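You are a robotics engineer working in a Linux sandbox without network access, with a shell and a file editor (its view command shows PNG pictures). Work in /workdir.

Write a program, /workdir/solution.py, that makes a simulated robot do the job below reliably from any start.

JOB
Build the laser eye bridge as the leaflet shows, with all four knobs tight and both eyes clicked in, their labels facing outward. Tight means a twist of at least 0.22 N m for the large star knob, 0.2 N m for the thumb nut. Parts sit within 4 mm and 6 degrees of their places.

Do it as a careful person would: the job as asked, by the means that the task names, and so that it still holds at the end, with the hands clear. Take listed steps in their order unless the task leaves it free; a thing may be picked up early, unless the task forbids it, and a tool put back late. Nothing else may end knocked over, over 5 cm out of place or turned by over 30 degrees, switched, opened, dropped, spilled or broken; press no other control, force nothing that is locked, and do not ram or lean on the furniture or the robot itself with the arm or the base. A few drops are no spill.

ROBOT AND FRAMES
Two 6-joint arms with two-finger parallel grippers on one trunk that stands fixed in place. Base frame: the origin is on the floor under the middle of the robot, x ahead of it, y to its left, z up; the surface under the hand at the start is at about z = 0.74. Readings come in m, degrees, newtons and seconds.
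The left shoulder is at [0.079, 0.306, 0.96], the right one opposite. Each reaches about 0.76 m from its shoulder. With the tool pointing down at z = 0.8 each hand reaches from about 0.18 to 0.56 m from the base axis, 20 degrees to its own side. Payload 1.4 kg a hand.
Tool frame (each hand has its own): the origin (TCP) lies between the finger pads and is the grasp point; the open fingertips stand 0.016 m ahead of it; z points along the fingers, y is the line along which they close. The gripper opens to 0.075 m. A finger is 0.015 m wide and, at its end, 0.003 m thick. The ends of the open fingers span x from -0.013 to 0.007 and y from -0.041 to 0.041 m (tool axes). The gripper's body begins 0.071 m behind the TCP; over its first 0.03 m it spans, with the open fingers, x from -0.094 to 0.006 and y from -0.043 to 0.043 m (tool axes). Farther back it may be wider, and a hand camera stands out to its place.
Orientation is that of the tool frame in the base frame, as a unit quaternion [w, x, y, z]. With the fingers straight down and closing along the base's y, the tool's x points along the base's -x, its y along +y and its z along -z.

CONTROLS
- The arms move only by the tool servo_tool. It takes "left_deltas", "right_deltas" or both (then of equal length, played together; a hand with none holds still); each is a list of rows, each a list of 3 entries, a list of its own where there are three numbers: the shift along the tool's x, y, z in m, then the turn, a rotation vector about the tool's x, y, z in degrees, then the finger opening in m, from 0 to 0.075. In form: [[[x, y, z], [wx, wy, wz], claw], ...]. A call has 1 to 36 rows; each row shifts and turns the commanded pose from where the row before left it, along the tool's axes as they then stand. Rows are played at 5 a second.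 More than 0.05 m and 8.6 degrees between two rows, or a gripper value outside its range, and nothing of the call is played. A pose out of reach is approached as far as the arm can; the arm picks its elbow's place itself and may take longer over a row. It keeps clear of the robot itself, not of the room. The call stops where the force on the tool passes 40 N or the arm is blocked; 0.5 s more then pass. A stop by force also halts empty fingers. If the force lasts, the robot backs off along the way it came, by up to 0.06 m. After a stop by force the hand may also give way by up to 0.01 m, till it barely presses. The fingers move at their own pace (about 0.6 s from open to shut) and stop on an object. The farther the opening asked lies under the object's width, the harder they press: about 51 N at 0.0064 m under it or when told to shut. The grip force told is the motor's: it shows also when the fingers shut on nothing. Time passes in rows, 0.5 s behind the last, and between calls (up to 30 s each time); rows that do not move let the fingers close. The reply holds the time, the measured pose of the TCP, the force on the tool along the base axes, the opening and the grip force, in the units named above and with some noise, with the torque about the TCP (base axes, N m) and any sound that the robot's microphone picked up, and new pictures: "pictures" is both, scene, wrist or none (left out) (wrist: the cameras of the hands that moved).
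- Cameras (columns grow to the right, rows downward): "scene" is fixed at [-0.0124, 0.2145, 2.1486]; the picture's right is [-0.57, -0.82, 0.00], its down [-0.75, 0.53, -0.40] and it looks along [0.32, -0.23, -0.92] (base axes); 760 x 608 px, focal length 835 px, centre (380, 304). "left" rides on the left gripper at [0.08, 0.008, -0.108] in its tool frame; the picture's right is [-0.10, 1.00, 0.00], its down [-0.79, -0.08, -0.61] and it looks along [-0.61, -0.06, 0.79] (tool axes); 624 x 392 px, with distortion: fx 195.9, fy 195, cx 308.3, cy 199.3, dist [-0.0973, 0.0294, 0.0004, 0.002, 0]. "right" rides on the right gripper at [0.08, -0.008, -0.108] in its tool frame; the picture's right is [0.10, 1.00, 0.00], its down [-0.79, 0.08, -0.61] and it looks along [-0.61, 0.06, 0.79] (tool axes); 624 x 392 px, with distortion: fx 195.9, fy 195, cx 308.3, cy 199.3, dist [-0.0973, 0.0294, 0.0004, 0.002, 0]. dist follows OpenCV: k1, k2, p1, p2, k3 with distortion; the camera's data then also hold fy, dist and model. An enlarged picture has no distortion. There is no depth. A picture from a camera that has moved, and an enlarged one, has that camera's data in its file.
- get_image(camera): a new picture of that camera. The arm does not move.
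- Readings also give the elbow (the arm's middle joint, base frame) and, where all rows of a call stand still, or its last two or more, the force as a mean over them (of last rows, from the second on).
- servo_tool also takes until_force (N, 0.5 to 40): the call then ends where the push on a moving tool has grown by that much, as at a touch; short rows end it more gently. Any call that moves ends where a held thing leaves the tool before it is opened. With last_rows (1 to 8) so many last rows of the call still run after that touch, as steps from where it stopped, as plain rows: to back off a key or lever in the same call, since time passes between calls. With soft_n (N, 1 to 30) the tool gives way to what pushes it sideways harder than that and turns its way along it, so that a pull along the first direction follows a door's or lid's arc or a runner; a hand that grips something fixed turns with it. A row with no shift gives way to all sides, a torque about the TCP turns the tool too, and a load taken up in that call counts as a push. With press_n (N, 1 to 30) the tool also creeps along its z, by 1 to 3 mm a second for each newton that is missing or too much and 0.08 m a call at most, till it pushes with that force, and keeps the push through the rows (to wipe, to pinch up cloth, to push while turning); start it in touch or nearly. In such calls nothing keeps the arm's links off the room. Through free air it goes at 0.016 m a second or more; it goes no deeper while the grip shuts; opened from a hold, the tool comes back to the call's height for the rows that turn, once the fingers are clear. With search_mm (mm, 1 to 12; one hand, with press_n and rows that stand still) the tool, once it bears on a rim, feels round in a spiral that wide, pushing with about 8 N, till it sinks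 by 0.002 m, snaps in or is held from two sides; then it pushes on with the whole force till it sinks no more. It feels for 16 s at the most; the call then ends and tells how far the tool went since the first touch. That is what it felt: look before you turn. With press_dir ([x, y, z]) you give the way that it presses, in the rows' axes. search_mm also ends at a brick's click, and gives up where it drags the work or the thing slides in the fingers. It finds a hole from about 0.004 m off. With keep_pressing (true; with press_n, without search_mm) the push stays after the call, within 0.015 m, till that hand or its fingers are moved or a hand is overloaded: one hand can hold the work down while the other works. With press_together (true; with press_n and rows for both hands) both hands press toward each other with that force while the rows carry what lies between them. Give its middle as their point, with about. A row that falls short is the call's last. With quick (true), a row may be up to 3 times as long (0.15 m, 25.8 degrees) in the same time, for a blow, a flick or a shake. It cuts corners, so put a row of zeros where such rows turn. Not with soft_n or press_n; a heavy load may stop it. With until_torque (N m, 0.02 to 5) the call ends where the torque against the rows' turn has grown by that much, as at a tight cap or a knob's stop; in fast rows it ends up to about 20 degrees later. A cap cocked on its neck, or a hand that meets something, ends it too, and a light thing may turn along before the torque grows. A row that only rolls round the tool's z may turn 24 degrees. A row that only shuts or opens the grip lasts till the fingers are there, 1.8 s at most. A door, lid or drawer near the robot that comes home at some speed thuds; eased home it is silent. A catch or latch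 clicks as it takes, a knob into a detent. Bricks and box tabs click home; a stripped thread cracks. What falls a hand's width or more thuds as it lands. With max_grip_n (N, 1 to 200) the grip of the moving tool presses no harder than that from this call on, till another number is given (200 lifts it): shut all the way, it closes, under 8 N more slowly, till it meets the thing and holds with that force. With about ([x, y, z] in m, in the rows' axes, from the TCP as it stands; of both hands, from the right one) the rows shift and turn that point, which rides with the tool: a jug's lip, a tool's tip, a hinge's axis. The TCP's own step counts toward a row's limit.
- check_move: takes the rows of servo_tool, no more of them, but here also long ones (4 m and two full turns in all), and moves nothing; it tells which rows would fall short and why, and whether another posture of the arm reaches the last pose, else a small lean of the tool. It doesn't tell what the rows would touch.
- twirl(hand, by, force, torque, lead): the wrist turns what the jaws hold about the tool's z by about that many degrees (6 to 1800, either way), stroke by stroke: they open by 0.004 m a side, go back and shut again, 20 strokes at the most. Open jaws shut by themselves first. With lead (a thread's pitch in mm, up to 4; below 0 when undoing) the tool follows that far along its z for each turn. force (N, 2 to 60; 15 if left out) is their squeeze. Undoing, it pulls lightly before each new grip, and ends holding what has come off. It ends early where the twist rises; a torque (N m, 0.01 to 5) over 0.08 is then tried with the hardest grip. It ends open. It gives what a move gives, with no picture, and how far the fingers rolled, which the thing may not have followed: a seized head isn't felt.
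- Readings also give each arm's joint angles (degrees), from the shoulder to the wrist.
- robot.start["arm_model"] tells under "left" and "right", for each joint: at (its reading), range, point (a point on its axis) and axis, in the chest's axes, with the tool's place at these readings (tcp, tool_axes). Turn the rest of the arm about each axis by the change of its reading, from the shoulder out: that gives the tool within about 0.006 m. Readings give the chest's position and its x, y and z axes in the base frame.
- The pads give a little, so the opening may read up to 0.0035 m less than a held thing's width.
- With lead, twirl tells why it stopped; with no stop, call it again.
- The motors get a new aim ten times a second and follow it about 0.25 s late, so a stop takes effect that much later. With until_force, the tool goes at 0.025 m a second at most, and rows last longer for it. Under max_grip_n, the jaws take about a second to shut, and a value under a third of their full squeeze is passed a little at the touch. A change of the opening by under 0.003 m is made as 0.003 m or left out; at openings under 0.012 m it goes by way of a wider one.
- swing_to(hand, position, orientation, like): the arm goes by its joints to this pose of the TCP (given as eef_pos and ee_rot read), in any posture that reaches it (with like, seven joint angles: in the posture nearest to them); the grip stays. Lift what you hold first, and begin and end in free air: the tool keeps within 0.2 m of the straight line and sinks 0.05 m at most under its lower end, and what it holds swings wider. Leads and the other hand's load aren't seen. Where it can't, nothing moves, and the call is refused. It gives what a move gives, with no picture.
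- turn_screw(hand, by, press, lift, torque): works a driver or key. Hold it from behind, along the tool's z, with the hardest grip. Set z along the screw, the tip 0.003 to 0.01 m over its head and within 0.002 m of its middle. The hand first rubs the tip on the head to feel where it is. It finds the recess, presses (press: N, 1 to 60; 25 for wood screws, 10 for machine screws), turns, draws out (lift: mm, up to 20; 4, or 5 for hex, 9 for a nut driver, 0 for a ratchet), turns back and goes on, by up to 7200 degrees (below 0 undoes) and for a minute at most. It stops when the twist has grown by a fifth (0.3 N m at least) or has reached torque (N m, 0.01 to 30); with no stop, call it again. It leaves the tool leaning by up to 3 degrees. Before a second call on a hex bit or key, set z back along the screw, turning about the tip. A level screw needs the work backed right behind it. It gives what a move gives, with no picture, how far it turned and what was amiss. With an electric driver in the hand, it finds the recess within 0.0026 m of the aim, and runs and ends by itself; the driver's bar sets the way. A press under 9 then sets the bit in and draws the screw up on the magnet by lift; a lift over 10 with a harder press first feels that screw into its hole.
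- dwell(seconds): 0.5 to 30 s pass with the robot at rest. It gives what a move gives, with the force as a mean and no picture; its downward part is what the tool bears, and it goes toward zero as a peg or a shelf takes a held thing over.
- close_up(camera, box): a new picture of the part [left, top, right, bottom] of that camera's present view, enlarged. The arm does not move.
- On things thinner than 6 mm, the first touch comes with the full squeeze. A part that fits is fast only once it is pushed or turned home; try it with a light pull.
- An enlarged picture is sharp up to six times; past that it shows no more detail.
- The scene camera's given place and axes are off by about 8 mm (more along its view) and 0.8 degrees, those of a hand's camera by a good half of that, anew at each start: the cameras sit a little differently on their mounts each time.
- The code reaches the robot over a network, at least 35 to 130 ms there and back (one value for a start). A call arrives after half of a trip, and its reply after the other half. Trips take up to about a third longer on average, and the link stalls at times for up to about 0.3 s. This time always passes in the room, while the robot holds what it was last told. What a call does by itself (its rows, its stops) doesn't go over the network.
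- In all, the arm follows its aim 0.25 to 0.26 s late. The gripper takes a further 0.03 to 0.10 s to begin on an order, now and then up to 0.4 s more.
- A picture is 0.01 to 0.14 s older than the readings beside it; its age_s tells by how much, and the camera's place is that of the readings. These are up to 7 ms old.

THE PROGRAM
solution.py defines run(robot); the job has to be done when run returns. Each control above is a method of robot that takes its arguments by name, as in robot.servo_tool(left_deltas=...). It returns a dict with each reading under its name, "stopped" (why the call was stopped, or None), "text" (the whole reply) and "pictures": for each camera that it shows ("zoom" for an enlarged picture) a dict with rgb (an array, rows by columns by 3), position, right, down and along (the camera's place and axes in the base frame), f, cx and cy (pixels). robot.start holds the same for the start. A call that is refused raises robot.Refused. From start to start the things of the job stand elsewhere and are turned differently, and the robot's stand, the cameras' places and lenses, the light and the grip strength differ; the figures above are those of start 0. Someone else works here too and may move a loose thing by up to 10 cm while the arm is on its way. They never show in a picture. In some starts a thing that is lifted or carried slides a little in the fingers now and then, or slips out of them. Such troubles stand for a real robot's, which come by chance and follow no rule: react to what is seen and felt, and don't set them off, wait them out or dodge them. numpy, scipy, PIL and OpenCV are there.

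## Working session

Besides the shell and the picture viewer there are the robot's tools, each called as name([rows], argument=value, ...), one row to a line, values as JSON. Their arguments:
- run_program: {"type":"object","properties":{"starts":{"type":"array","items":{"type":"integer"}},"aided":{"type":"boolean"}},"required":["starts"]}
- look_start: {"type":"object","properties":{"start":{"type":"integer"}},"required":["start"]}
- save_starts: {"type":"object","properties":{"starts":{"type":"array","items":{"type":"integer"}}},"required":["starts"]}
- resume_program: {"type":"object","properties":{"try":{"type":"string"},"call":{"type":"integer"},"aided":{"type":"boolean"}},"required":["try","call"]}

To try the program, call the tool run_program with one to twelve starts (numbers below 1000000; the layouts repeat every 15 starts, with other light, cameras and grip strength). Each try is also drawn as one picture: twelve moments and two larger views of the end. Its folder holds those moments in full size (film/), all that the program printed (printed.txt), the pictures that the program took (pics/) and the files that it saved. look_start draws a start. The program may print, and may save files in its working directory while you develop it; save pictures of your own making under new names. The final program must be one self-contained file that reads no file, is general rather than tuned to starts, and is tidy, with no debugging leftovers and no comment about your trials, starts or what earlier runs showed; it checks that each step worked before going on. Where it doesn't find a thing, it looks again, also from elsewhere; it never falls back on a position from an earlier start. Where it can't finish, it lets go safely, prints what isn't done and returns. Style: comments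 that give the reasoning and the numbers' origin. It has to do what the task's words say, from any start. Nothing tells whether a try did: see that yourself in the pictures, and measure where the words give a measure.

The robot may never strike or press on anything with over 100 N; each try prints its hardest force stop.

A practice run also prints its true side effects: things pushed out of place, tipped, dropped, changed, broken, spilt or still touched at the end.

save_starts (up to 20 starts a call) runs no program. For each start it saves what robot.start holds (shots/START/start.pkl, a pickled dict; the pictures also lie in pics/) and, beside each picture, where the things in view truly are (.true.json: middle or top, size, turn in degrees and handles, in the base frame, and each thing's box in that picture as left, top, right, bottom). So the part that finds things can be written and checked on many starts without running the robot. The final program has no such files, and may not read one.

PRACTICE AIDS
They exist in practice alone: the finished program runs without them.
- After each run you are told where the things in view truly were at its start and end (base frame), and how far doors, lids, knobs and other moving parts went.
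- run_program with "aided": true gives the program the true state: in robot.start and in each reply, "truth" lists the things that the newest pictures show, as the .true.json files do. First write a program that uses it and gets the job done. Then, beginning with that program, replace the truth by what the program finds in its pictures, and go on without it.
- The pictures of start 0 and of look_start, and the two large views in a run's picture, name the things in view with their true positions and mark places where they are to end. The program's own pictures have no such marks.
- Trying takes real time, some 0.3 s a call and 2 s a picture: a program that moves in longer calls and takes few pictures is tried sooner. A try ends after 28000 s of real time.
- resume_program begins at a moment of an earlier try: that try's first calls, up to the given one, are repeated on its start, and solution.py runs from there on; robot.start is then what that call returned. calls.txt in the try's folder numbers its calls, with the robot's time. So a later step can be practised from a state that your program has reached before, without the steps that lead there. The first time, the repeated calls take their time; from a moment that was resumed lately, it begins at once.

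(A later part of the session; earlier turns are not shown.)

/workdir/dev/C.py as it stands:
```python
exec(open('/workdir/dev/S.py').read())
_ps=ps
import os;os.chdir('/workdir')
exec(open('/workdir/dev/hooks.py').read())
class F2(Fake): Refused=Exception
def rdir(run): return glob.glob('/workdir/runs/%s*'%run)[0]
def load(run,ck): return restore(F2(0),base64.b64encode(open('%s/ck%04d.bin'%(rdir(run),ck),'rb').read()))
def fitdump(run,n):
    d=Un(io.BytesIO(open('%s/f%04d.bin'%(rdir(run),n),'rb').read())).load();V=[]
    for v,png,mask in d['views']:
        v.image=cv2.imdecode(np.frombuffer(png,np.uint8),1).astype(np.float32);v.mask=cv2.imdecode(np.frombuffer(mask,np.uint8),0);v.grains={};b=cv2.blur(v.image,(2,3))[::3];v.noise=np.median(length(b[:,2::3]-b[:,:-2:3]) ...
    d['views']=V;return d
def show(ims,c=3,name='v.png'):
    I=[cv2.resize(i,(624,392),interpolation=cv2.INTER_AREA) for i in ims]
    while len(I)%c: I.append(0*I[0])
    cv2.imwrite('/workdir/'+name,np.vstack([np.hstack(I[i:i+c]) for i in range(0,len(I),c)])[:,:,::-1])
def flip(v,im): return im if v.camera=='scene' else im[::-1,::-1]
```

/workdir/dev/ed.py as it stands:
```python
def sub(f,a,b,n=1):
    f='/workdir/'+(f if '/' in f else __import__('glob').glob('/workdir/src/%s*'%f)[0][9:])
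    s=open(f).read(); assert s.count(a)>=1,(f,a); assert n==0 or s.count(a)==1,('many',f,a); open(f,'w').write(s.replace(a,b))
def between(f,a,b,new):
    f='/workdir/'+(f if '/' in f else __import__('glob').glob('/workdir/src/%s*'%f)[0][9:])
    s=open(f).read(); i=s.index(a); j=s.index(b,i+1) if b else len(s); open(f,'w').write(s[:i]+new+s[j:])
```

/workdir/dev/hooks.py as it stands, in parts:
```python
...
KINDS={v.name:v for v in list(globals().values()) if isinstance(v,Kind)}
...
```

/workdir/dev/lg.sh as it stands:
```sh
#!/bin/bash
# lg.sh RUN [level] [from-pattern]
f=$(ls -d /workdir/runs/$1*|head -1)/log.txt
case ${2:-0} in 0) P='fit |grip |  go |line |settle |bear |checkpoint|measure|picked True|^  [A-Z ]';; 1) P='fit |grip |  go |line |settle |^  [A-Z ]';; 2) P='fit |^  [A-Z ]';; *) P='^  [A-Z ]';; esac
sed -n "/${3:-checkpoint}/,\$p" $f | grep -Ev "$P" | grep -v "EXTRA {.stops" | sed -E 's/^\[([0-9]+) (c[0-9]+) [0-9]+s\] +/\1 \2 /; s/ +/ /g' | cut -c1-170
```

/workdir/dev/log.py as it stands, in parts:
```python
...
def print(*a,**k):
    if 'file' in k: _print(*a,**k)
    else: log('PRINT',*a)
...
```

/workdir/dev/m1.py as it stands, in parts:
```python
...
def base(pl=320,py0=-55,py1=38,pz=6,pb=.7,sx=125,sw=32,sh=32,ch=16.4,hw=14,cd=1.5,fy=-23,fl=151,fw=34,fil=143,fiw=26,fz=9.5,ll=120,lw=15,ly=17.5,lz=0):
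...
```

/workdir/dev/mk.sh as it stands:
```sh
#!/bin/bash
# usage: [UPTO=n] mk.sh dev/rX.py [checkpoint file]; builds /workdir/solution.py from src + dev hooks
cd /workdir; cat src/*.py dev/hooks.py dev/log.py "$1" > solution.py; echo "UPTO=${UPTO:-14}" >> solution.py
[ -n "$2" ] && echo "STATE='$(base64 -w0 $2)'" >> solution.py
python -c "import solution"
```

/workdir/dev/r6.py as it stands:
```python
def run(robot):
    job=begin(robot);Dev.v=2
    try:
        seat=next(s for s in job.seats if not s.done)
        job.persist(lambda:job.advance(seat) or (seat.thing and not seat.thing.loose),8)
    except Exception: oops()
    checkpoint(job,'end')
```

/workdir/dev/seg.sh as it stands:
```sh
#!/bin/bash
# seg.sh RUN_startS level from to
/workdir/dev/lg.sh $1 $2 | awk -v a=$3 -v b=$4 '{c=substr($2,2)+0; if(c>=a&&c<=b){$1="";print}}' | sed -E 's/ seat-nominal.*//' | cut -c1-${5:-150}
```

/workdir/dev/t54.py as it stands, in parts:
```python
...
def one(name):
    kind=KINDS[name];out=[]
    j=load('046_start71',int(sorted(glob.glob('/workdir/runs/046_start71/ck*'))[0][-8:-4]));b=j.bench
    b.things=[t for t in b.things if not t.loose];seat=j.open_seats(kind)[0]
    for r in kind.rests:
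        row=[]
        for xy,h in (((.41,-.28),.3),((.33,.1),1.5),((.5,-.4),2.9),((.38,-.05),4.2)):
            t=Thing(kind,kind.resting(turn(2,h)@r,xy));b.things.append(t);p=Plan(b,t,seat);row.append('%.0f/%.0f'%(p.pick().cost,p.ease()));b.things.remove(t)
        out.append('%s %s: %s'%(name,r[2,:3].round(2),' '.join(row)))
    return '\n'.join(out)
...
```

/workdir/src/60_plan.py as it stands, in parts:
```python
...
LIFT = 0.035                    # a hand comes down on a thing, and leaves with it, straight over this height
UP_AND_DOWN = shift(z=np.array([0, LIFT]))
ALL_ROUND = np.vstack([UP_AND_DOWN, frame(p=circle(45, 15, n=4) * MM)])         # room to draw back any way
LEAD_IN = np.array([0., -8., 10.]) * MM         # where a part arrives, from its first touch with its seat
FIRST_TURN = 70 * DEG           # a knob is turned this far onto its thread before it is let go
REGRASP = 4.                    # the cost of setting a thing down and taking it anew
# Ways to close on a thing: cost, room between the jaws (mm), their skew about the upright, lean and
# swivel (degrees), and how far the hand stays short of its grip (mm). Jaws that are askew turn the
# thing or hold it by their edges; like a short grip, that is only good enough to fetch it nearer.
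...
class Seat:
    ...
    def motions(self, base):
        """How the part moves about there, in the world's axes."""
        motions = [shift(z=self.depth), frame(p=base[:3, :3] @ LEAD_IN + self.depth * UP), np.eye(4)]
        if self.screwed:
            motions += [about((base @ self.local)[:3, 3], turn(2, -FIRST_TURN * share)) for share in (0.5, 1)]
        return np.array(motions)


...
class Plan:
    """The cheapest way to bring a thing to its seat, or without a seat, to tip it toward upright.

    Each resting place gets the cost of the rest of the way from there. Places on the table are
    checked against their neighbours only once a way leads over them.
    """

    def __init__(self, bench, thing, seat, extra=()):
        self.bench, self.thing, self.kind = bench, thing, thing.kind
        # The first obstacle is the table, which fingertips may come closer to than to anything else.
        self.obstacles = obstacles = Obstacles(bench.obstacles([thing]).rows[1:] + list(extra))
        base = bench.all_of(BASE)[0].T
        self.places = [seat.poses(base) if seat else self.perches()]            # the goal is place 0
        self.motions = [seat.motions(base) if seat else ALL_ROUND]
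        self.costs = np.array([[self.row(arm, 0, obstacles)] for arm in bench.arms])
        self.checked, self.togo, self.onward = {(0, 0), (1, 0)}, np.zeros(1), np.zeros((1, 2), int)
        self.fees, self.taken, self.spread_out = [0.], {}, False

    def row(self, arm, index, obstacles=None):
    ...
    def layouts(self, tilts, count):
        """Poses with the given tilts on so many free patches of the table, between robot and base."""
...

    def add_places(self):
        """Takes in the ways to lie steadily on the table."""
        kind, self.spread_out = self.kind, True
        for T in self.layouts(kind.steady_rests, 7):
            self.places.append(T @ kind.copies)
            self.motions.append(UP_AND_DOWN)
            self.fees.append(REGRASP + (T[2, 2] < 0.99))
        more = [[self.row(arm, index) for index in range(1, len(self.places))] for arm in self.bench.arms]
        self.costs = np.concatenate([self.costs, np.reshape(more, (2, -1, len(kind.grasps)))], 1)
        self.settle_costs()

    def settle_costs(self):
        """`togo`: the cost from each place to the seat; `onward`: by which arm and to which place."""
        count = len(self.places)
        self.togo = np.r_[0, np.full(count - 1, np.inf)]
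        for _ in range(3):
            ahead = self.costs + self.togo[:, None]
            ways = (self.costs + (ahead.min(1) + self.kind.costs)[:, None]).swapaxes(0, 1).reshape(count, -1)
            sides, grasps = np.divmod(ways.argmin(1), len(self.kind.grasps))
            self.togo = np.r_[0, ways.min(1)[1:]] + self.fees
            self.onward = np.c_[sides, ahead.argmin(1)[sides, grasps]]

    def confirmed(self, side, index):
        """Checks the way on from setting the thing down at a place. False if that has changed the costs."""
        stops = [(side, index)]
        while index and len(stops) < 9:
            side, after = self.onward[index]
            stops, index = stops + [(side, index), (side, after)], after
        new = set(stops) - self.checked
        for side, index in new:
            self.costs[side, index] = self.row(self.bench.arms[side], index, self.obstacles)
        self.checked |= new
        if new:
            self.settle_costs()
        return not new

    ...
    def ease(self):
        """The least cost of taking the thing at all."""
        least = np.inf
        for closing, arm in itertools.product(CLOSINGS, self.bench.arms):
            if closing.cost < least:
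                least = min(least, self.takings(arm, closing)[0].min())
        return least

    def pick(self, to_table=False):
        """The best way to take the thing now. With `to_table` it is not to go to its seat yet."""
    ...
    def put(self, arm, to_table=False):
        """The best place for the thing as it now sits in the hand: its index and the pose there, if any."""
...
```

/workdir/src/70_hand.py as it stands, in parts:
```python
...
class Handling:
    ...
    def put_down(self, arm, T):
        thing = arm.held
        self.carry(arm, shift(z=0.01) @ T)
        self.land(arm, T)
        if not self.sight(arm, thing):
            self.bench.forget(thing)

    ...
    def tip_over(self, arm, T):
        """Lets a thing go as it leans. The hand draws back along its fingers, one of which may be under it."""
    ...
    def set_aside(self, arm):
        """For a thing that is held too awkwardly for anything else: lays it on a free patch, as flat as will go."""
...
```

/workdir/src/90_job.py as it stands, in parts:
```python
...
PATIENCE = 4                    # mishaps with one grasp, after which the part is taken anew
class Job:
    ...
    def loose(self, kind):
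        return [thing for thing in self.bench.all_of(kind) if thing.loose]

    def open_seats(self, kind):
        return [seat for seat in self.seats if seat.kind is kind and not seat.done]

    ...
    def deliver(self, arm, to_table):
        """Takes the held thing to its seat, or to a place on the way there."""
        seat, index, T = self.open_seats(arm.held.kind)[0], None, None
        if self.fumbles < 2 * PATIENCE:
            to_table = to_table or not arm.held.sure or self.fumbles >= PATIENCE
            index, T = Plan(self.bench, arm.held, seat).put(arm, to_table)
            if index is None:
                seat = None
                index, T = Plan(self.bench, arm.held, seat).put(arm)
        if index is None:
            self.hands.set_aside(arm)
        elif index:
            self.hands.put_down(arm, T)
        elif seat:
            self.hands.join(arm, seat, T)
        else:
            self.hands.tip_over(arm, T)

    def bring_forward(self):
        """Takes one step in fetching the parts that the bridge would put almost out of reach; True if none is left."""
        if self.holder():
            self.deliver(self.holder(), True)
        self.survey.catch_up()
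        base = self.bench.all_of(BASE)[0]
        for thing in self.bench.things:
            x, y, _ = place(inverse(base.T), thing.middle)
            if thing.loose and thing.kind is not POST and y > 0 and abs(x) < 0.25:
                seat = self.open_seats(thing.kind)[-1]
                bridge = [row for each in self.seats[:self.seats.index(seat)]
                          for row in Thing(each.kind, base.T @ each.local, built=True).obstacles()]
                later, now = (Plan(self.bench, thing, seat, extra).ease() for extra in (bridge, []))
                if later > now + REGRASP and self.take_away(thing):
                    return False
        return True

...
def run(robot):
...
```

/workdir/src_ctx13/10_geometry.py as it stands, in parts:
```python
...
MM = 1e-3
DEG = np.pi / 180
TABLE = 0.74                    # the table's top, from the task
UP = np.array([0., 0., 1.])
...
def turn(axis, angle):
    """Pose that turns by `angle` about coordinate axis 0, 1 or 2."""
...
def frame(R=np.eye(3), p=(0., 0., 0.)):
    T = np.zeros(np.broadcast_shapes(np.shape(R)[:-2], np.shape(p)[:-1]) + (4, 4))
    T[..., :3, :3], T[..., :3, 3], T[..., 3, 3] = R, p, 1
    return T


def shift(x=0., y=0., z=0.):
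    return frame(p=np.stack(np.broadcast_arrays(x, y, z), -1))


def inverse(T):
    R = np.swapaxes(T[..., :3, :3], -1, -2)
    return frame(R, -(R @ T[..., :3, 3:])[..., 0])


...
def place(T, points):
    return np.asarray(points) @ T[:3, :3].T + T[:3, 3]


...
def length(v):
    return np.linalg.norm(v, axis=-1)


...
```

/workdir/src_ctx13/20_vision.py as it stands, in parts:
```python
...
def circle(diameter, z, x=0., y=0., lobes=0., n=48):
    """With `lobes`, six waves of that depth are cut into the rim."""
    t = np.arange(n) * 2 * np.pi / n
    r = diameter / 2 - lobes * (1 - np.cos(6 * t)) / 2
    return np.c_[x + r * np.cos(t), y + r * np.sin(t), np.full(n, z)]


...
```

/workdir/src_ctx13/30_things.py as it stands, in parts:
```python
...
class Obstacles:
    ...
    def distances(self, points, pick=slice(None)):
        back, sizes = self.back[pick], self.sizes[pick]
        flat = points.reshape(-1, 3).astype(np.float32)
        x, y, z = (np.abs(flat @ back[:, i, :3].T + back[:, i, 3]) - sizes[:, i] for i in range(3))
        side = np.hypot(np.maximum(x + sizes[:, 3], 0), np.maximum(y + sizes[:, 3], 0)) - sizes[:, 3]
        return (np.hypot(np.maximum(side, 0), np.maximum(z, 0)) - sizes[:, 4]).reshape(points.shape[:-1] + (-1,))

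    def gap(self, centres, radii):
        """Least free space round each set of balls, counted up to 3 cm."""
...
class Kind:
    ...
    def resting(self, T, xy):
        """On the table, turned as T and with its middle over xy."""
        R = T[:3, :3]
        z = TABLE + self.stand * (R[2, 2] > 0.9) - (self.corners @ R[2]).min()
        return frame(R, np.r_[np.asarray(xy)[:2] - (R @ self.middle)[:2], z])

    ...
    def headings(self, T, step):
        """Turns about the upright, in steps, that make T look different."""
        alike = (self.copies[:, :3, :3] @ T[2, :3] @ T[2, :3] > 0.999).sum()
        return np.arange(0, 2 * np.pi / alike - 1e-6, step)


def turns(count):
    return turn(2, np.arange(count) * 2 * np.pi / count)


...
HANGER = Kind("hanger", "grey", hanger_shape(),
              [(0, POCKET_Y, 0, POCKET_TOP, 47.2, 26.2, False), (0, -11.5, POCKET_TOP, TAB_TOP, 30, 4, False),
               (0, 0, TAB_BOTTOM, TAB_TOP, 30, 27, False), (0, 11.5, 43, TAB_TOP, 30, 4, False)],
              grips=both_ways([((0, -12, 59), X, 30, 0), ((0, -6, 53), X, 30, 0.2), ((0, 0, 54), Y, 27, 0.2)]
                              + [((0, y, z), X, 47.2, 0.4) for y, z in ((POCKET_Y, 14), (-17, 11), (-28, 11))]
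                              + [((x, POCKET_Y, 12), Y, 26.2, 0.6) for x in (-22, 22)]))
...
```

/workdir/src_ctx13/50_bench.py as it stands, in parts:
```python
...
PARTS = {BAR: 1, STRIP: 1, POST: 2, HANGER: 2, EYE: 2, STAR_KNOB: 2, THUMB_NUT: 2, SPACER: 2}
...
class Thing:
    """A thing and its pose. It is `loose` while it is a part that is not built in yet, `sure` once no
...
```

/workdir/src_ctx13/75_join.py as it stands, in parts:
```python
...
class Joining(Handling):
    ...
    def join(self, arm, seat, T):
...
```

```bash
cd /workdir; ls /tmp/bash_jobs.1000/a93d114238d1 2>/dev/null; cat /tmp/bash_jobs.1000/a93d114238d1/rc; tail -n +48 /tmp/bash_jobs.1000/a93d114238d1/stdout; cat /tmp/bash_jobs.1000/a93d114238d1/stderr; ps aux --sort=-%cpu | head -5; free -m; nproc; grep -n "def perches" src/60_plan.py
```

```text
pid
stderr
stdout
waiter
        for k,a in zip(free,d): par[k]=round(float(par[k]+a),3)
    print('med %.3f'%np.median(np.abs(np.concatenate(R))),' '.join('%s=%.2f(%.2f)'%(k,par[k],s) for k,s in zip(free,np.sqrt(np.diag(np.linalg.inv(H)))*.4)))
def ps(T): return '(%s | %s)'%(' '.join('%.1f'%v for v in T[:3,3]/MM),' '.join('%.1f'%v for v in Rotation.from_matrix(T[:3,:3]).as_euler('ZYX')/DEG))
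USER       PID %CPU %MEM    VSZ   RSS TTY      STAT START   TIME COMMAND
root         1  0.6  0.3  66032 13456 ?        S<Ll Jan03   1:21 /process_api --firecracker-init --addr 0.0.0.0:2024 --max-ws-buffer-size 32768 --block-local-connections --log-vsock-port 5002 --control-vsock-port 5001 --listen-vsock-port 2024 --tcp-readiness-only --auth-required
               total        used        free      shared  buff/cache   available
Mem:            3984        2266        1788          13         108        1718
Swap:              0           0           0
2
148:    def perches(self):cat: /tmp/bash_jobs.1000/a93d114238d1/rc: No such file or directory
```

```bash
cd /workdir && kill -- -$(cat /tmp/bash_jobs.1000/a93d114238d1/pid); cat > dev/t56.py <<'EOF'
exec(open('/workdir/dev/C.py').read())
import cProfile,pstats,resource
j=load('046_start71',968);b=j.bench
t=j.loose(HANGER)[0]
print({k.name:(len(k.grasps),len(k.copies),len(k.rests)) for k in PARTS})
def f():
    t0=time.time();p=Plan(b,t,None);print('init',time.time()-t0,len(p.places[0]),np.unique(p.places[0][:,2,:3].round(2),axis=0),flush=True)
    c=p.pick();print(c.cost,time.time()-t0,flush=True)
cProfile.run('f()','/tmp/prof');pstats.Stats('/tmp/prof').sort_stats('cumtime').print_stats(14)
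print(resource.getrusage(0).ru_maxrss/1000)
EOF
timeout 400 python dev/t56.py 2>&1 | cut -c1-170 | grep -v '^$'
```

```text
(no output)
```

```bash
cd /workdir && sed -i 's/^import cProfile.*/import cProfile,pstats,resource,faulthandler;faulthandler.dump_traceback_later(90,exit=True)/' dev/t56.py && timeout 120 python -u dev/t56.py > /tmp/o.txt 2>&1; cut -c1-200 /tmp/o.txt; ps aux --sort=-%cpu | head -4 | cut -c1-200
```

```text
{'cross bar': (1269, 2, 4), 'reflector strip': (1976, 2, 4), 'post': (1676, 4, 4), 'hanger': (931, 1, 8), 'laser eye': (2304, 1, 6), 'star knob': (360, 6, 5), 'thumb nut': (360, 6, 5), 'spacer': (216,
USER       PID %CPU %MEM    VSZ   RSS TTY      STAT START   TIME COMMAND
root         1  0.6  0.3  66032 13460 ?        S<Ll Jan03   1:21 /process_api --firecracker-init --addr 0.0.0.0:2024 --max-ws-buffer-size 32768 --block-local-connections --log-vsock-port 5002 --contro
root        51  0.0  0.0      0     0 ?        S    Jan03   0:09 [kswapd0]bash:  6385 Killed                     timeout 120 python -u dev/t56.py > /tmp/o.txt 2>&1
```

```bash
cd /workdir && cp src_ctx13/60_plan.py src_ctx13/90_job.py src/ && cat > /tmp/e2.py <<'EOF'
exec(open('/workdir/dev/ed.py').read())
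sub('60','''UP_AND_DOWN = shift(z=np.array([0, LIFT]))
''','''UP_AND_DOWN = shift(z=np.array([0, LIFT]))
ALL_ROUND = np.vstack([UP_AND_DOWN, frame(p=circle(45, 15, n=4) * MM)])         # room to draw back any way
''')
sub('60','''REGRASP = 4.                    # the cost of setting a thing down and taking it anew
''','''REGRASP = 4.                    # the cost of setting a thing down and taking it anew
LAST_RESORT = 60.               # that of letting it tip over, which is for things that have fallen awkwardly
''')
sub('60','''    Each resting place gets the cost of the rest of the way from there. Places on the table are
    checked against their neighbours only once a way leads over them.
''','''    Each resting place gets the cost of the rest of the way from there. Places on the table are
    checked against their neighbours only once a way leads over them. The plan goes no farther
    than a `final` place: the seat, or a perch from which the thing tips over.
''')
sub('60','''        self.fees, self.taken, self.spread_out = [0.], {}, False
''','''        self.fees, self.final, self.taken, self.spread_out = [0.], [True], {}, False
''')
between('60','    def add_places(self','        more = [[self.row','''    def layouts(self, tilts):
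        """Poses with the given tilts on the freest patches of the table between robot and base."""
        kind, obstacles = self.kind, self.obstacles
        spots = np.array(list(itertools.product(np.arange(0.25, 0.48, 0.02), np.arange(-0.46, 0.47, 0.02), [TABLE])))
        free = np.minimum(obstacles.distances(spots + 0.01 * UP).min(1), kind.radius + 0.07)
        free = free - 0.05 * np.abs(spots[:, 1])            # near the middle, both hands can reach
        for _ in range(7):
            spot = spots[free.argmax()]
            free[length(spots - spot) < 0.09] = -1
            for tilt in tilts:
                for heading in kind.headings(tilt, 20 * DEG):
                    T = kind.resting(turn(2, heading) @ tilt, spot)
                    if obstacles.gap(place(T, kind.balls), 0) > 0.018:
                        yield T

    def perches(self):
        """Tilts more upright than the present one, from which the thing's weight tips it on that way:
        10 degrees past the balance, and with its middle low enough for a soft fall."""
        kind, lean = self.kind, np.arccos(np.clip(self.thing.T[2, 2], -1, 0.99))
        tilts = turn(0, np.arange(0, lean, 10 * DEG))[:, None] @ turns(4)
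        heights = (tilts[..., 2, :3] @ (kind.middle - kind.corners).T).max(-1)
        tipping = (heights[:-3] < heights[1:-2]) & (heights[1:-2] < np.minimum(heights[3:], 0.03))
        tipping[:-1] &= ~tipping[1:]
        return tilts[1:-2][tipping]

    def add_places(self):
        """All ways to lie steadily on the table, and the perches, which leave room for a finger to open below."""
        kind, self.spread_out = self.kind, True
        for final, tilts in ((False, kind.steady_rests), (True, self.perches())):
            for T in self.layouts(tilts):
                self.places.append(shift(z=5 * MM * final) @ T @ kind.copies)
                self.motions.append(ALL_ROUND if final else UP_AND_DOWN)
                self.fees.append(LAST_RESORT if final else REGRASP + (T[2, 2] < 0.99))
                self.final.append(final)
''')
sub('60','''        self.togo = np.r_[0, np.full(count - 1, np.inf)]
''','''        self.togo = np.where(self.final, self.fees, np.inf)
''')
sub('60','''            self.togo = np.r_[0, ways.min(1)[1:]] + self.fees
''','''            self.togo = np.where(self.final, 0, ways.min(1)) + self.fees
''')
sub('60','''        while index and len(stops) < 9:''','''        while not self.final[index] and len(stops) < 9:''')
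between('90','''        seat, index, T = self.open_seats(arm.held.kind)[0], None, None''','    def bring_forward','''        seat, index, T = self.open_seats(arm.held.kind)[0], None, None
        plan = Plan(self.bench, arm.held, seat)
        if self.fumbles < 2 * PATIENCE:
            index, T = plan.put(arm, to_table or not arm.held.sure or self.fumbles >= PATIENCE)
        if index is None:
            self.hands.set_aside(arm)
        elif index == 0:
            self.hands.join(arm, seat, T)
        elif plan.final[index]:
            self.hands.tip_over(arm, T)
        else:
            self.hands.put_down(arm, T)

''')
EOF
python /tmp/e2.py && cat > dev/t55.py <<'EOF'
exec(open('/workdir/dev/C.py').read())
import resource
for name in sys.argv[1:]:
    kind=KINDS[name]
    j=load('046_start71',int(sorted(glob.glob('/workdir/runs/046_start71/ck*'))[0][-8:-4]));b=j.bench
    b.things=[t for t in b.things if not t.loose];seat=j.open_seats(kind)[0]
    for r in kind.rests[1:]:
        row=[]
        for xy,h in (((.41,-.28),.3),((.33,.1),1.5)):
            t=Thing(kind,kind.resting(turn(2,h)@r,xy));b.things.append(t);t0=time.time();p=Plan(b,t,seat);c=p.pick();s=''
            if c.arm:
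                a=c.arm;a.held=t;a.in_hand=inverse(c.tool)@t.T;w=a.width;a.width=c.opening-.018;p2=Plan(b,t,seat);i,T=p2.put(a);a.held=None;a.width=w
                s=' -> %s %s'%(i,None if i is None else (p2.final[i],T[2,:3].round(2)))
            row.append('%.0f/%.0f%s (%.0fs)'%(c.cost,p.ease(),s,time.time()-t0));b.things.remove(t)
        print('%s %s leans%s: %s mem %d'%(name,r[2,:3].round(2),np.round(np.arccos(p.perches()[:,2,2])/DEG),' | '.join(row),resource.getrusage(0).ru_maxrss/1000),flush=True)
EOF
(timeout 500 python -u dev/t55.py hanger "thumb nut" > /tmp/o1.txt 2>&1 &) ; timeout 500 python -u dev/t55.py "star knob" "reflector strip" "cross bar" > /tmp/o2.txt 2>&1; cat /tmp/o1.txt /tmp/o2.txt | sed 's/array//g'
```

```text
hanger [-0.   -0.88  0.47] leans[10. 30. 30. 30.]: 1/0 -> 0 (True, ([0., 0., 1.])) (0s) | 2/0 -> 0 (True, ([0., 0., 1.])) (0s) mem 136
hanger [-0.93 -0.36 -0.  ] leans[10. 30. 30. 30. 70.]: 11/1 -> 7 (False, ([0., 0., 1.])) (7s) | 62/1 -> 711 (True, ([-0.5 , -0.  ,  0.87])) (7s) mem 231
hanger [0. 1. 0.] leans[10. 30. 30. 30.]: 10/0 -> 12 (False, ([0., 0., 1.])) (6s) | 10/0 -> 18 (False, ([0., 0., 1.])) (6s) mem 231
hanger [1. 0. 0.] leans[10. 30. 30. 30.]: 3/0 -> 0 (True, ([0., 0., 1.])) (0s) | 3/0 -> 0 (True, ([0., 0., 1.])) (0s) mem 231
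hanger [-1.  0.  0.] leans[10. 30. 30. 30.]: 17/0 -> 657 (True, ([-0.5 , -0.  ,  0.87])) (6s) | 4/1 -> 0 (True, ([0., 0., 1.])) (0s) mem 231
hanger [ 0.93 -0.36  0.  ] leans[10. 30. 30. 30.]: 3/1 -> 0 (True, ([0., 0., 1.])) (0s) | 3/1 -> 0 (True, ([0., 0., 1.])) (0s) mem 231
hanger [ 0.    0.85 -0.53] leans[ 10.  30.  30.  30.  80. 100. 100.]: 62/1 -> 783 (True, ([0.  , 0.5 , 0.87])) (8s) | 66/1 -> 902 (True, ([0.  , 0.5 , 0.87])) (7s) mem 261
thumb nut [-0.96  0.    0.27] leans[20. 20. 20. 20.]: 2/0 -> 0 (True, ([0., 0., 1.])) (0s) | 3/0 -> 0 (True, ([0., 0., 1.])) (0s) mem 296
thumb nut [-0.85  0.49  0.18] leans[20. 20. 20. 20.]: 3/2 -> 0 (True, ([0., 0., 1.])) (0s) | 4/2 -> 0 (True, ([0., 0., 1.])) (0s) mem 296
thumb nut [-0.87  0.5   0.  ] leans[20. 20. 20. 20.]: 63/2 -> 411 (True, ([-0.3 ,  0.17,  0.94])) (9s) | 4/2 -> 0 (True, ([0., 0., 1.])) (0s) mem 296
thumb nut [-0.  0. -1.] leans[ 20.  20.  20.  20. 110. 110. 120. 120.]: 62/1 -> 879 (True, ([-0.75,  0.43, -0.5 ])) (13s) | 62/1 -> 1027 (True, ([ 0.75,  0.43, -0.5 ])) (13s) mem 296
star knob [-0.83  0.    0.56] leans[10. 10. 10. 10.]: 1/0 -> 0 (True, ([0., 0., 1.])) (0s) | 3/0 -> 0 (True, ([0., 0., 1.])) (0s) mem 260
star knob [-0.75  0.43  0.5 ] leans[10. 10. 10. 10.]: 2/1 -> 0 (True, ([0., 0., 1.])) (0s) | 5/1 -> 0 (True, ([0., 0., 1.])) (0s) mem 260
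star knob [-0.87  0.5   0.  ] leans[10. 10. 10. 10.]: 9/2 -> 0 (True, ([0., 0., 1.])) (5s) | 6/2 -> 0 (True, ([0., 0., 1.])) (0s) mem 267
star knob [-0.  0. -1.] leans[ 10.  10.  10.  10.  80.  80.  80.  80. 100. 100. 100. 100.]: 63/1 -> 1419 (True, ([ 0.49, -0.85, -0.17])) (16s) | 63/1 -> 1628 (True, ([-0.49, -0.85, -0.17])) (18s) mem 292
reflector strip [-1.  0.  0.] leans[10. 10. 40. 40.]: 63/0 -> 654 (True, ([0.  , 0.64, 0.77])) (13s) | 6/0 -> 0 (True, ([0., 0., 1.])) (1s) mem 325
reflector strip [0. 1. 0.] leans[10. 10. 40. 40.]: 62/0 -> 721 (True, ([0.  , 0.64, 0.77])) (11s) | 62/1 -> 657 (True, ([0.  , 0.64, 0.77])) (11s) mem 336
reflector strip [ 0.  0. -1.] leans[ 10.  10.  40.  40. 110. 110.]: inf/0 (6s) | inf/0 (7s) mem 367
cross bar [-1.  0.  0.] leans[30. 30.]: 17/1 -> 241 (True, ([-0.  ,  0.5 ,  0.87])) (8s) | 4/1 -> 0 (True, ([0., 0., 1.])) (0s) mem 367
cross bar [-0. -1.  0.] leans[30. 30.]: 13/0 -> 0 (True, ([0., 0., 1.])) (5s) | 67/1 -> 358 (True, ([ 0.  , -0.5 ,  0.87])) (9s) mem 414
cross bar [ 0.  0. -1.] leans[ 30.  30. 150. 150.]: 61/0 -> 280 (True, ([ 0.  , -0.5 , -0.87])) (9s) | 61/0 -> 217 (True, ([ 0.  , -0.5 , -0.87])) (8s) mem 414
```

```bash
cd /workdir && dev/mk.sh dev/r6.py runs/046_start71/ck0968.bin && cat dev/log.py | head -80
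```

```text
Dev.v=1
@wrap(globals(),'steady_fit')
def _(f,shape,T,views,sigma,**k):
    r=f(shape,T,views,sigma,**k)
    if Dev.v>1:
        n=[snap(v,[(shape,r.T)],'%s %.2f'%(NAMES.get(id(shape),'seat'),r.quality),k.get('others',())) for v in views]
        dump(n[0],views,shape=shape,T=T,sigma=sigma,k=k,r=r.T)
        log('    fit',NAMES.get(id(shape),'seat'),'q %.2f n %d'%(r.quality,r.support),ds(difference(r.T,T)),'pic',n[0])
    return r
@wrap(Arm,'settle')
def _(f,self,goal,tol,point=np.eye(4),**k):
    c=Dev.calls;e=difference(goal,self.tool@point);r=f(self,goal,tol,point,**k);log('   settle',ds(e),'->',ds(difference(goal,self.tool@point)),r,Dev.calls-c);return r
@wrap(Arm,'line')
def _(f,self,T,*a,**k):
    r=f(self,T,*a,**k);log('   line',k.get('free',''),'err',ds(difference(T,self.tool)),'F',self.reply[self.name+'_contact_force'],'sag',self.sag/DEG);return r
@wrap(Arm,'grip')
def _(f,self,o,**k):
    T=self.tool;f(self,o,**k)
    if Dev.v>1: log('   grip %.1f -> %.1f'%(o/MM,self.width/MM),self.reply[self.name+'_finger_force'],'moved',ds(difference(self.tool,T)))
@wrap(Bench,'go')
def _(f,self,arm,goal,*a,**k):
    t=Dev.simt;f(self,arm,goal,*a,**k)
    if Dev.v>1: log('  go',arm.name,(goal/DEG).round(),'err',(arm.links-goal)/DEG,'%.0fs'%(Dev.simt-t))
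@wrap(Handling,'pick')
def _(f,self,th,c):
    log('PICK',th.kind.name,th.middle/MM,c.arm.name,'cost %.1f tilt %.0f open %.0f'%(c.cost,np.arccos(-c.tool[2,2])/DEG,c.opening/MM),'pinch',place(inverse(th.T)@c.tool,PINCH)/MM);T=th.T
    r=f(self,th,c);log('  picked',r,'moved',ds(difference(th.T,T)),'in hand pinch',place(inverse(c.arm.in_hand),PINCH)/MM if r else '');return r
@wrap(Handling,'put_down')
def _(f,self,arm,T):
    th=arm.held;log('PUT',th.kind.name,ps(T));f(self,arm,T);log('  put',th in self.bench.things,ds(difference(th.T,T)))
@wrap(Joining,'measure')
def _(f,self,arm,seat,copy,*a):
    h=f(self,arm,seat,copy,*a);m=frame(p=seat.marks.mean(0));log('  measure: part-home',ds(difference(arm.tool@arm.in_hand@m,h@m)),'depth %.1f'%(seat.depth/MM),'seat-nominal',ds(difference(h@m,self.bench.all_of(BASE)[0].T@seat.local@copy@m)));return h
@wrap(Joining,'gauge')
def _(f,self,arm,seat):
    r=f(self,arm,seat);log('  gauge',seat.kind.name,r and '%.1f'%(r/MM),ds(difference(seat.thing.T,seat.home)));return r
@wrap(Handling,'sight')
def _(f,self,cam,th,*a):
    T=th.T;r=f(self,cam,th,*a);d=difference(th.T,T)
    if not r or length(d[:3])>6*MM or length(d[3:])>6*DEG: log('  SIGHT',th.kind.name,bool(r),ds(d),'pic',snap(r,[(th.kind.shape,th.T)],'sight') if r else 0)
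    return r
@wrap(Handling,'set_aside')
def _(f,self,arm):
    log('ASIDE',arm.held.kind.name);f(self,arm)
@wrap(Fastening,'press_home')
def _(f,self,seat):
    log('PRESS');f(self,seat);arm=max(self.bench.arms,key=lambda a:length(a.links-a.home));T=seat.thing.T
    self.votes(seat.thing,T,self.bench.look(arm,place(T,EYE.corners),.02));self.gauge(arm,seat);seat.thing.T=T
_feel=Joining.feel
def _(arm,seat,home):
    T=arm.tool;_feel(arm,seat,home);log('  feel',ds(difference(arm.tool@arm.in_hand,T@arm.in_hand)))
Joining.feel=staticmethod(_)
@wrap(Joining,'caught')
def _(f,self,arm,seat):
    r=f(self,arm,seat);log('  CAUGHT',r);return r
@wrap(Handling,'votes')
def _(f,self,th,T,view):
    r=f(self,th,T,view)
    if th.kind.markings:
        n=snap(view,[(th.kind.shape,T)],'votes %s'%r);c=[]
        for pose in T@th.kind.flips:
            for m in th.kind.markings:
                P=place(pose,m.points);ok=(view.shows(P)&(unit(view.T[:3,3]-P)@pose[:3,:3]@m.normal>.3)).all(0)
                if ok.mean()>.3: a,b=np.log(view.sample(view.project(P[:,ok])[0]).mean(1)+5);c.append('%.2f/%.2f'%((a-b)@m.tint,m.least))
        log('  votes',th.kind.name,r,*c,'pic',n)
    return r
@wrap(Survey,'scan')
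def _(f,self,cam,*a,**k):
    old=list(self.bench.things);f(self,cam,*a,**k);new=self.bench.things
    log('  scan',cam.name,*['-%s %s'%(t.kind.name,(t.middle/MM).round()) for t in old if t not in new],*['+%s %s up%s'%(t.kind.name,(t.middle/MM).round(),t.T[2,:3].round(1)) for t in new if t not in old])
@wrap(Arm,'bear_down')
def _(f,self,tools,force,*a,**k):
    r=f(self,tools,force,*a,**k);log('   bear %.1f'%np.max(force),'err',ds(difference(self.tool,tools[-1])),'F',self.reply[self.name+'_contact_force'],'tw',self.twist,'w %.1f'%(self.width/MM),r or '');return r
@wrap(Fastening,'wrench')
def _(f,self,th):
    r=f(self,th);log('SCREW',th.kind.name,r[0].name,'tilt %.0f stroke %.0f'%(np.arccos(-r[1][2,2])/DEG,r[2]/DEG));return r
def truth(arm):
    if 'truth' not in Dev.spy.start or not arm.held: return ''
    r=Dev.spy.get_image(camera=arm.name);c=place(arm.tool@arm.in_hand,arm.held.kind.middle)
    t=min(r.get('truth',[]),key=lambda t:length(np.array(t.get('centre',[0,0,0]))-c),default=None)
```

resume_program(try="046_start71", call=968)

```text
start 71: the program ran to its end; ended at 1796 s after 113 calls; force stops 0; side effects: none; picture: runs/049_start71/film.png
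truly, at the start (base frame, m): cross bar middle [0.662, -0.182, 0.754], turned -81.0 degrees; bridge post middle [0.63, 0.27, 0.823], turned -90.0 degrees; height spacer middle [0.562, 0.029, 0.749], turned 51.0 degrees; sensor hanger middle [0.571, -0.185, 0.769], turned 23.0 degrees; bridge post middle [0.63, 0.21, 0.823], turned -90.0 degrees; height spacer middle [0.418, 0.07, 0.749], turned -70.0 degrees; sensor hanger middle [0.517, -0.393, 0.769], turned 111.0 degrees; reflector strip middle [0.406, -0.328, 0.748], turned -33.0 degrees; large star knob middle [0.598, 0.103, 0.753], turned -12.0 degrees; thumb nut middle [0.459, 0.302, 0.753], turned 159.0 degrees; laser eye middle [0.406, -0.083, 0.748], turned -105.0 degrees; large star knob middle [0.66, 0.107, 0.753], turned 33.0 degrees; thumb nut middle [0.351, 0.088, 0.753], turned -41.0 degrees; laser eye middle [0.54, -0.278, 0.748], turned 123.0 degrees
truly, at the end (base frame, m): cross bar middle [0.505, -0.051, 0.893], turned -90.0 degrees; bridge post middle [0.505, -0.175, 0.827], turned -91.0 degrees; height spacer middle [0.505, 0.074, 0.87], turned 69.0 degrees; sensor hanger middle [0.495, -0.095, 0.87], turned -90.0 degrees; height spacer middle [0.505, -0.175, 0.87], turned -55.0 degrees; sensor hanger middle [0.495, -0.005, 0.87], turned -90.0 degrees; reflector strip middle [0.483, -0.05, 0.756], turned 90.0 degrees; large star knob middle [0.505, -0.175, 0.908], turned 156.0 degrees; thumb nut middle [0.459, 0.302, 0.753], turned 159.0 degrees; laser eye middle [0.406, -0.083, 0.748], turned -105.0 degrees; large star knob middle [0.505, 0.075, 0.908], turned 14.0 degrees; thumb nut middle [0.351, 0.088, 0.753], turned -41.0 degrees; laser eye middle [0.54, -0.278, 0.748], turned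 123.0 degrees; leaflet middle [0.845, -0.103, 0.873], turned -91.0 degrees
```

```bash
cd /workdir && dev/seg.sh 049_start71 1 968 1085 170 | head -50; cat runs/049_start71/printed.txt
```

```text
 c968 === checkpoint 968 hanger
 c969 scan scene
 c969 PICK hanger [ 408.62 -280.79 755.56] right cost 68.5 tilt 3 open 65 pinch [ 0. -28. 11.]
 c979 picked True moved [0.18 0.19 -0.06 | 0.14 0.23 -0.03] in hand pinch [ 0.19 -29.9 10.11]
 c979 === checkpoint 979 hanger held
 c979 PUT hanger (354.9 -265.9 781.9 | -140.0 0.0 121.8)
 c989 put True [-0.21 -1.17 -0.60 | -0.07 0.06 -0.03]
 c989 === checkpoint 989 hanger
 c990 scan scene
 c990 PICK hanger [ 349.76 -261.2 755.68] left cost 62.6 tilt 52 open 65 pinch [ -0. -17. 11.]
 c1005 picked True moved [0.69 -0.23 2.35 | 0.48 0.26 -0.27] in hand pinch [ -0.06 -16.21 11.57]
 c1005 === checkpoint 1005 hanger held
 c1016 === checkpoint 1016 hanger
 c1021 scan scene +hanger [310. 236. 757.] up[-0. -0.9 0.5]
 c1021 PICK hanger [309.79 236.25 757.1 ] left cost 1.7 tilt 22 open 65 pinch [ -0. -28. 11.]
 c1031 picked True moved [-1.84 -0.61 0.57 | -0.22 0.52 0.05] in hand pinch [ -0.01 -28.09 9.25]
 c1031 === checkpoint 1031 hanger held
 c1036 measure: part-home [-5.86 -0.09 27.21 | -0.40 -0.09 0.42] depth 12.5
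 c1040 measure: part-home [-0.94 0.09 15.73 | -0.47 -0.61 -0.05] depth 12.5
 c1044 measure: part-home [0.67 2.19 13.11 | -0.12 -0.34 0.23] depth 12.5
 c1045 bear 2.5 err [-1.96 5.44 0.51 | 0.62 0.30 0.44] F [-4.3, 4.8, 2.4] tw -0.01 w 46.1
 c1046 bear 2.5 err [-1.70 -4.07 0.43 | -0.74 -0.11 -0.33] F [2.5, -4.3, 1.9] tw 0.04 w 46.1
 c1047 bear 2.5 err [-1.93 7.56 0.29 | 1.07 0.13 0.84] F [-4.6, 4.9, 3.3] tw -0.03 w 46.1
 c1048 bear 2.5 err [-1.86 -4.07 0.33 | -0.62 -0.15 -0.41] F [2.7, -4.1, 1.7] tw 0.01 w 46.1
 c1049 bear 2.5 err [-1.73 1.08 0.07 | -0.18 -0.26 -0.11] F [-3.6, 3.6, 2.6] tw -0.03 w 46.1
 c1050 bear 2.5 err [-2.39 1.68 -0.24 | -0.01 -0.06 -0.08] F [-3.9, 3.9, 1.0] tw -0.03 w 46.1
 c1051 bear 2.5 err [-2.32 2.41 0.11 | 0.12 0.09 0.25] F [-2.2, 2.9, 2.5] tw -0.03 w 46.1
 c1051 feel [-0.35 2.61 0.05 | 0.12 0.09 0.25]
 c1053 measure: part-home [0.67 4.84 13.15 | -0.05 -0.37 0.61] depth 12.5
 c1056 measure: part-home [-2.56 7.10 22.44 | 0.25 0.26 0.34] depth 12.5
 c1061 measure: part-home [-1.71 -0.58 15.81 | -0.26 -0.98 -0.12] depth 12.5
 c1069 measure: part-home [-0.91 0.26 15.19 | -0.49 -1.35 0.35] depth 12.5
 c1073 measure: part-home [-0.19 0.18 6.95 | 0.09 -1.24 0.47] depth 12.5
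 c1080 gauge hanger 0.6 [0.57 0.02 0.96 | 0.07 -2.20 1.28]
 c1081 === checkpoint 1081 end
```

```bash
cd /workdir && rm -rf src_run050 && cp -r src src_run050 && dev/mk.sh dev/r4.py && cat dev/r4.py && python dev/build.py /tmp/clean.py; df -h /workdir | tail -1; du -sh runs
```

```text
def run(robot):
    job=None
    try:
        job=begin(robot);Dev.v=2
        for seat in job.seats[:UPTO]:
            if seat.done: continue
            if seat is job.seats[1]: job.persist(job.bring_forward,12)
            if not job.persist(lambda:job.advance(seat),24): break
    except Exception: oops()
    if job:
        checkpoint(job,'end');sys.stdout.write('done %d\n'%sum(s.done for s in job.seats))
        try: job.persist(job.stand_clear,12)
        except Exception: oops()
unused []
2840 lines
/dev/vda        252G   11G   71G  14% /
6.5G	runs
```

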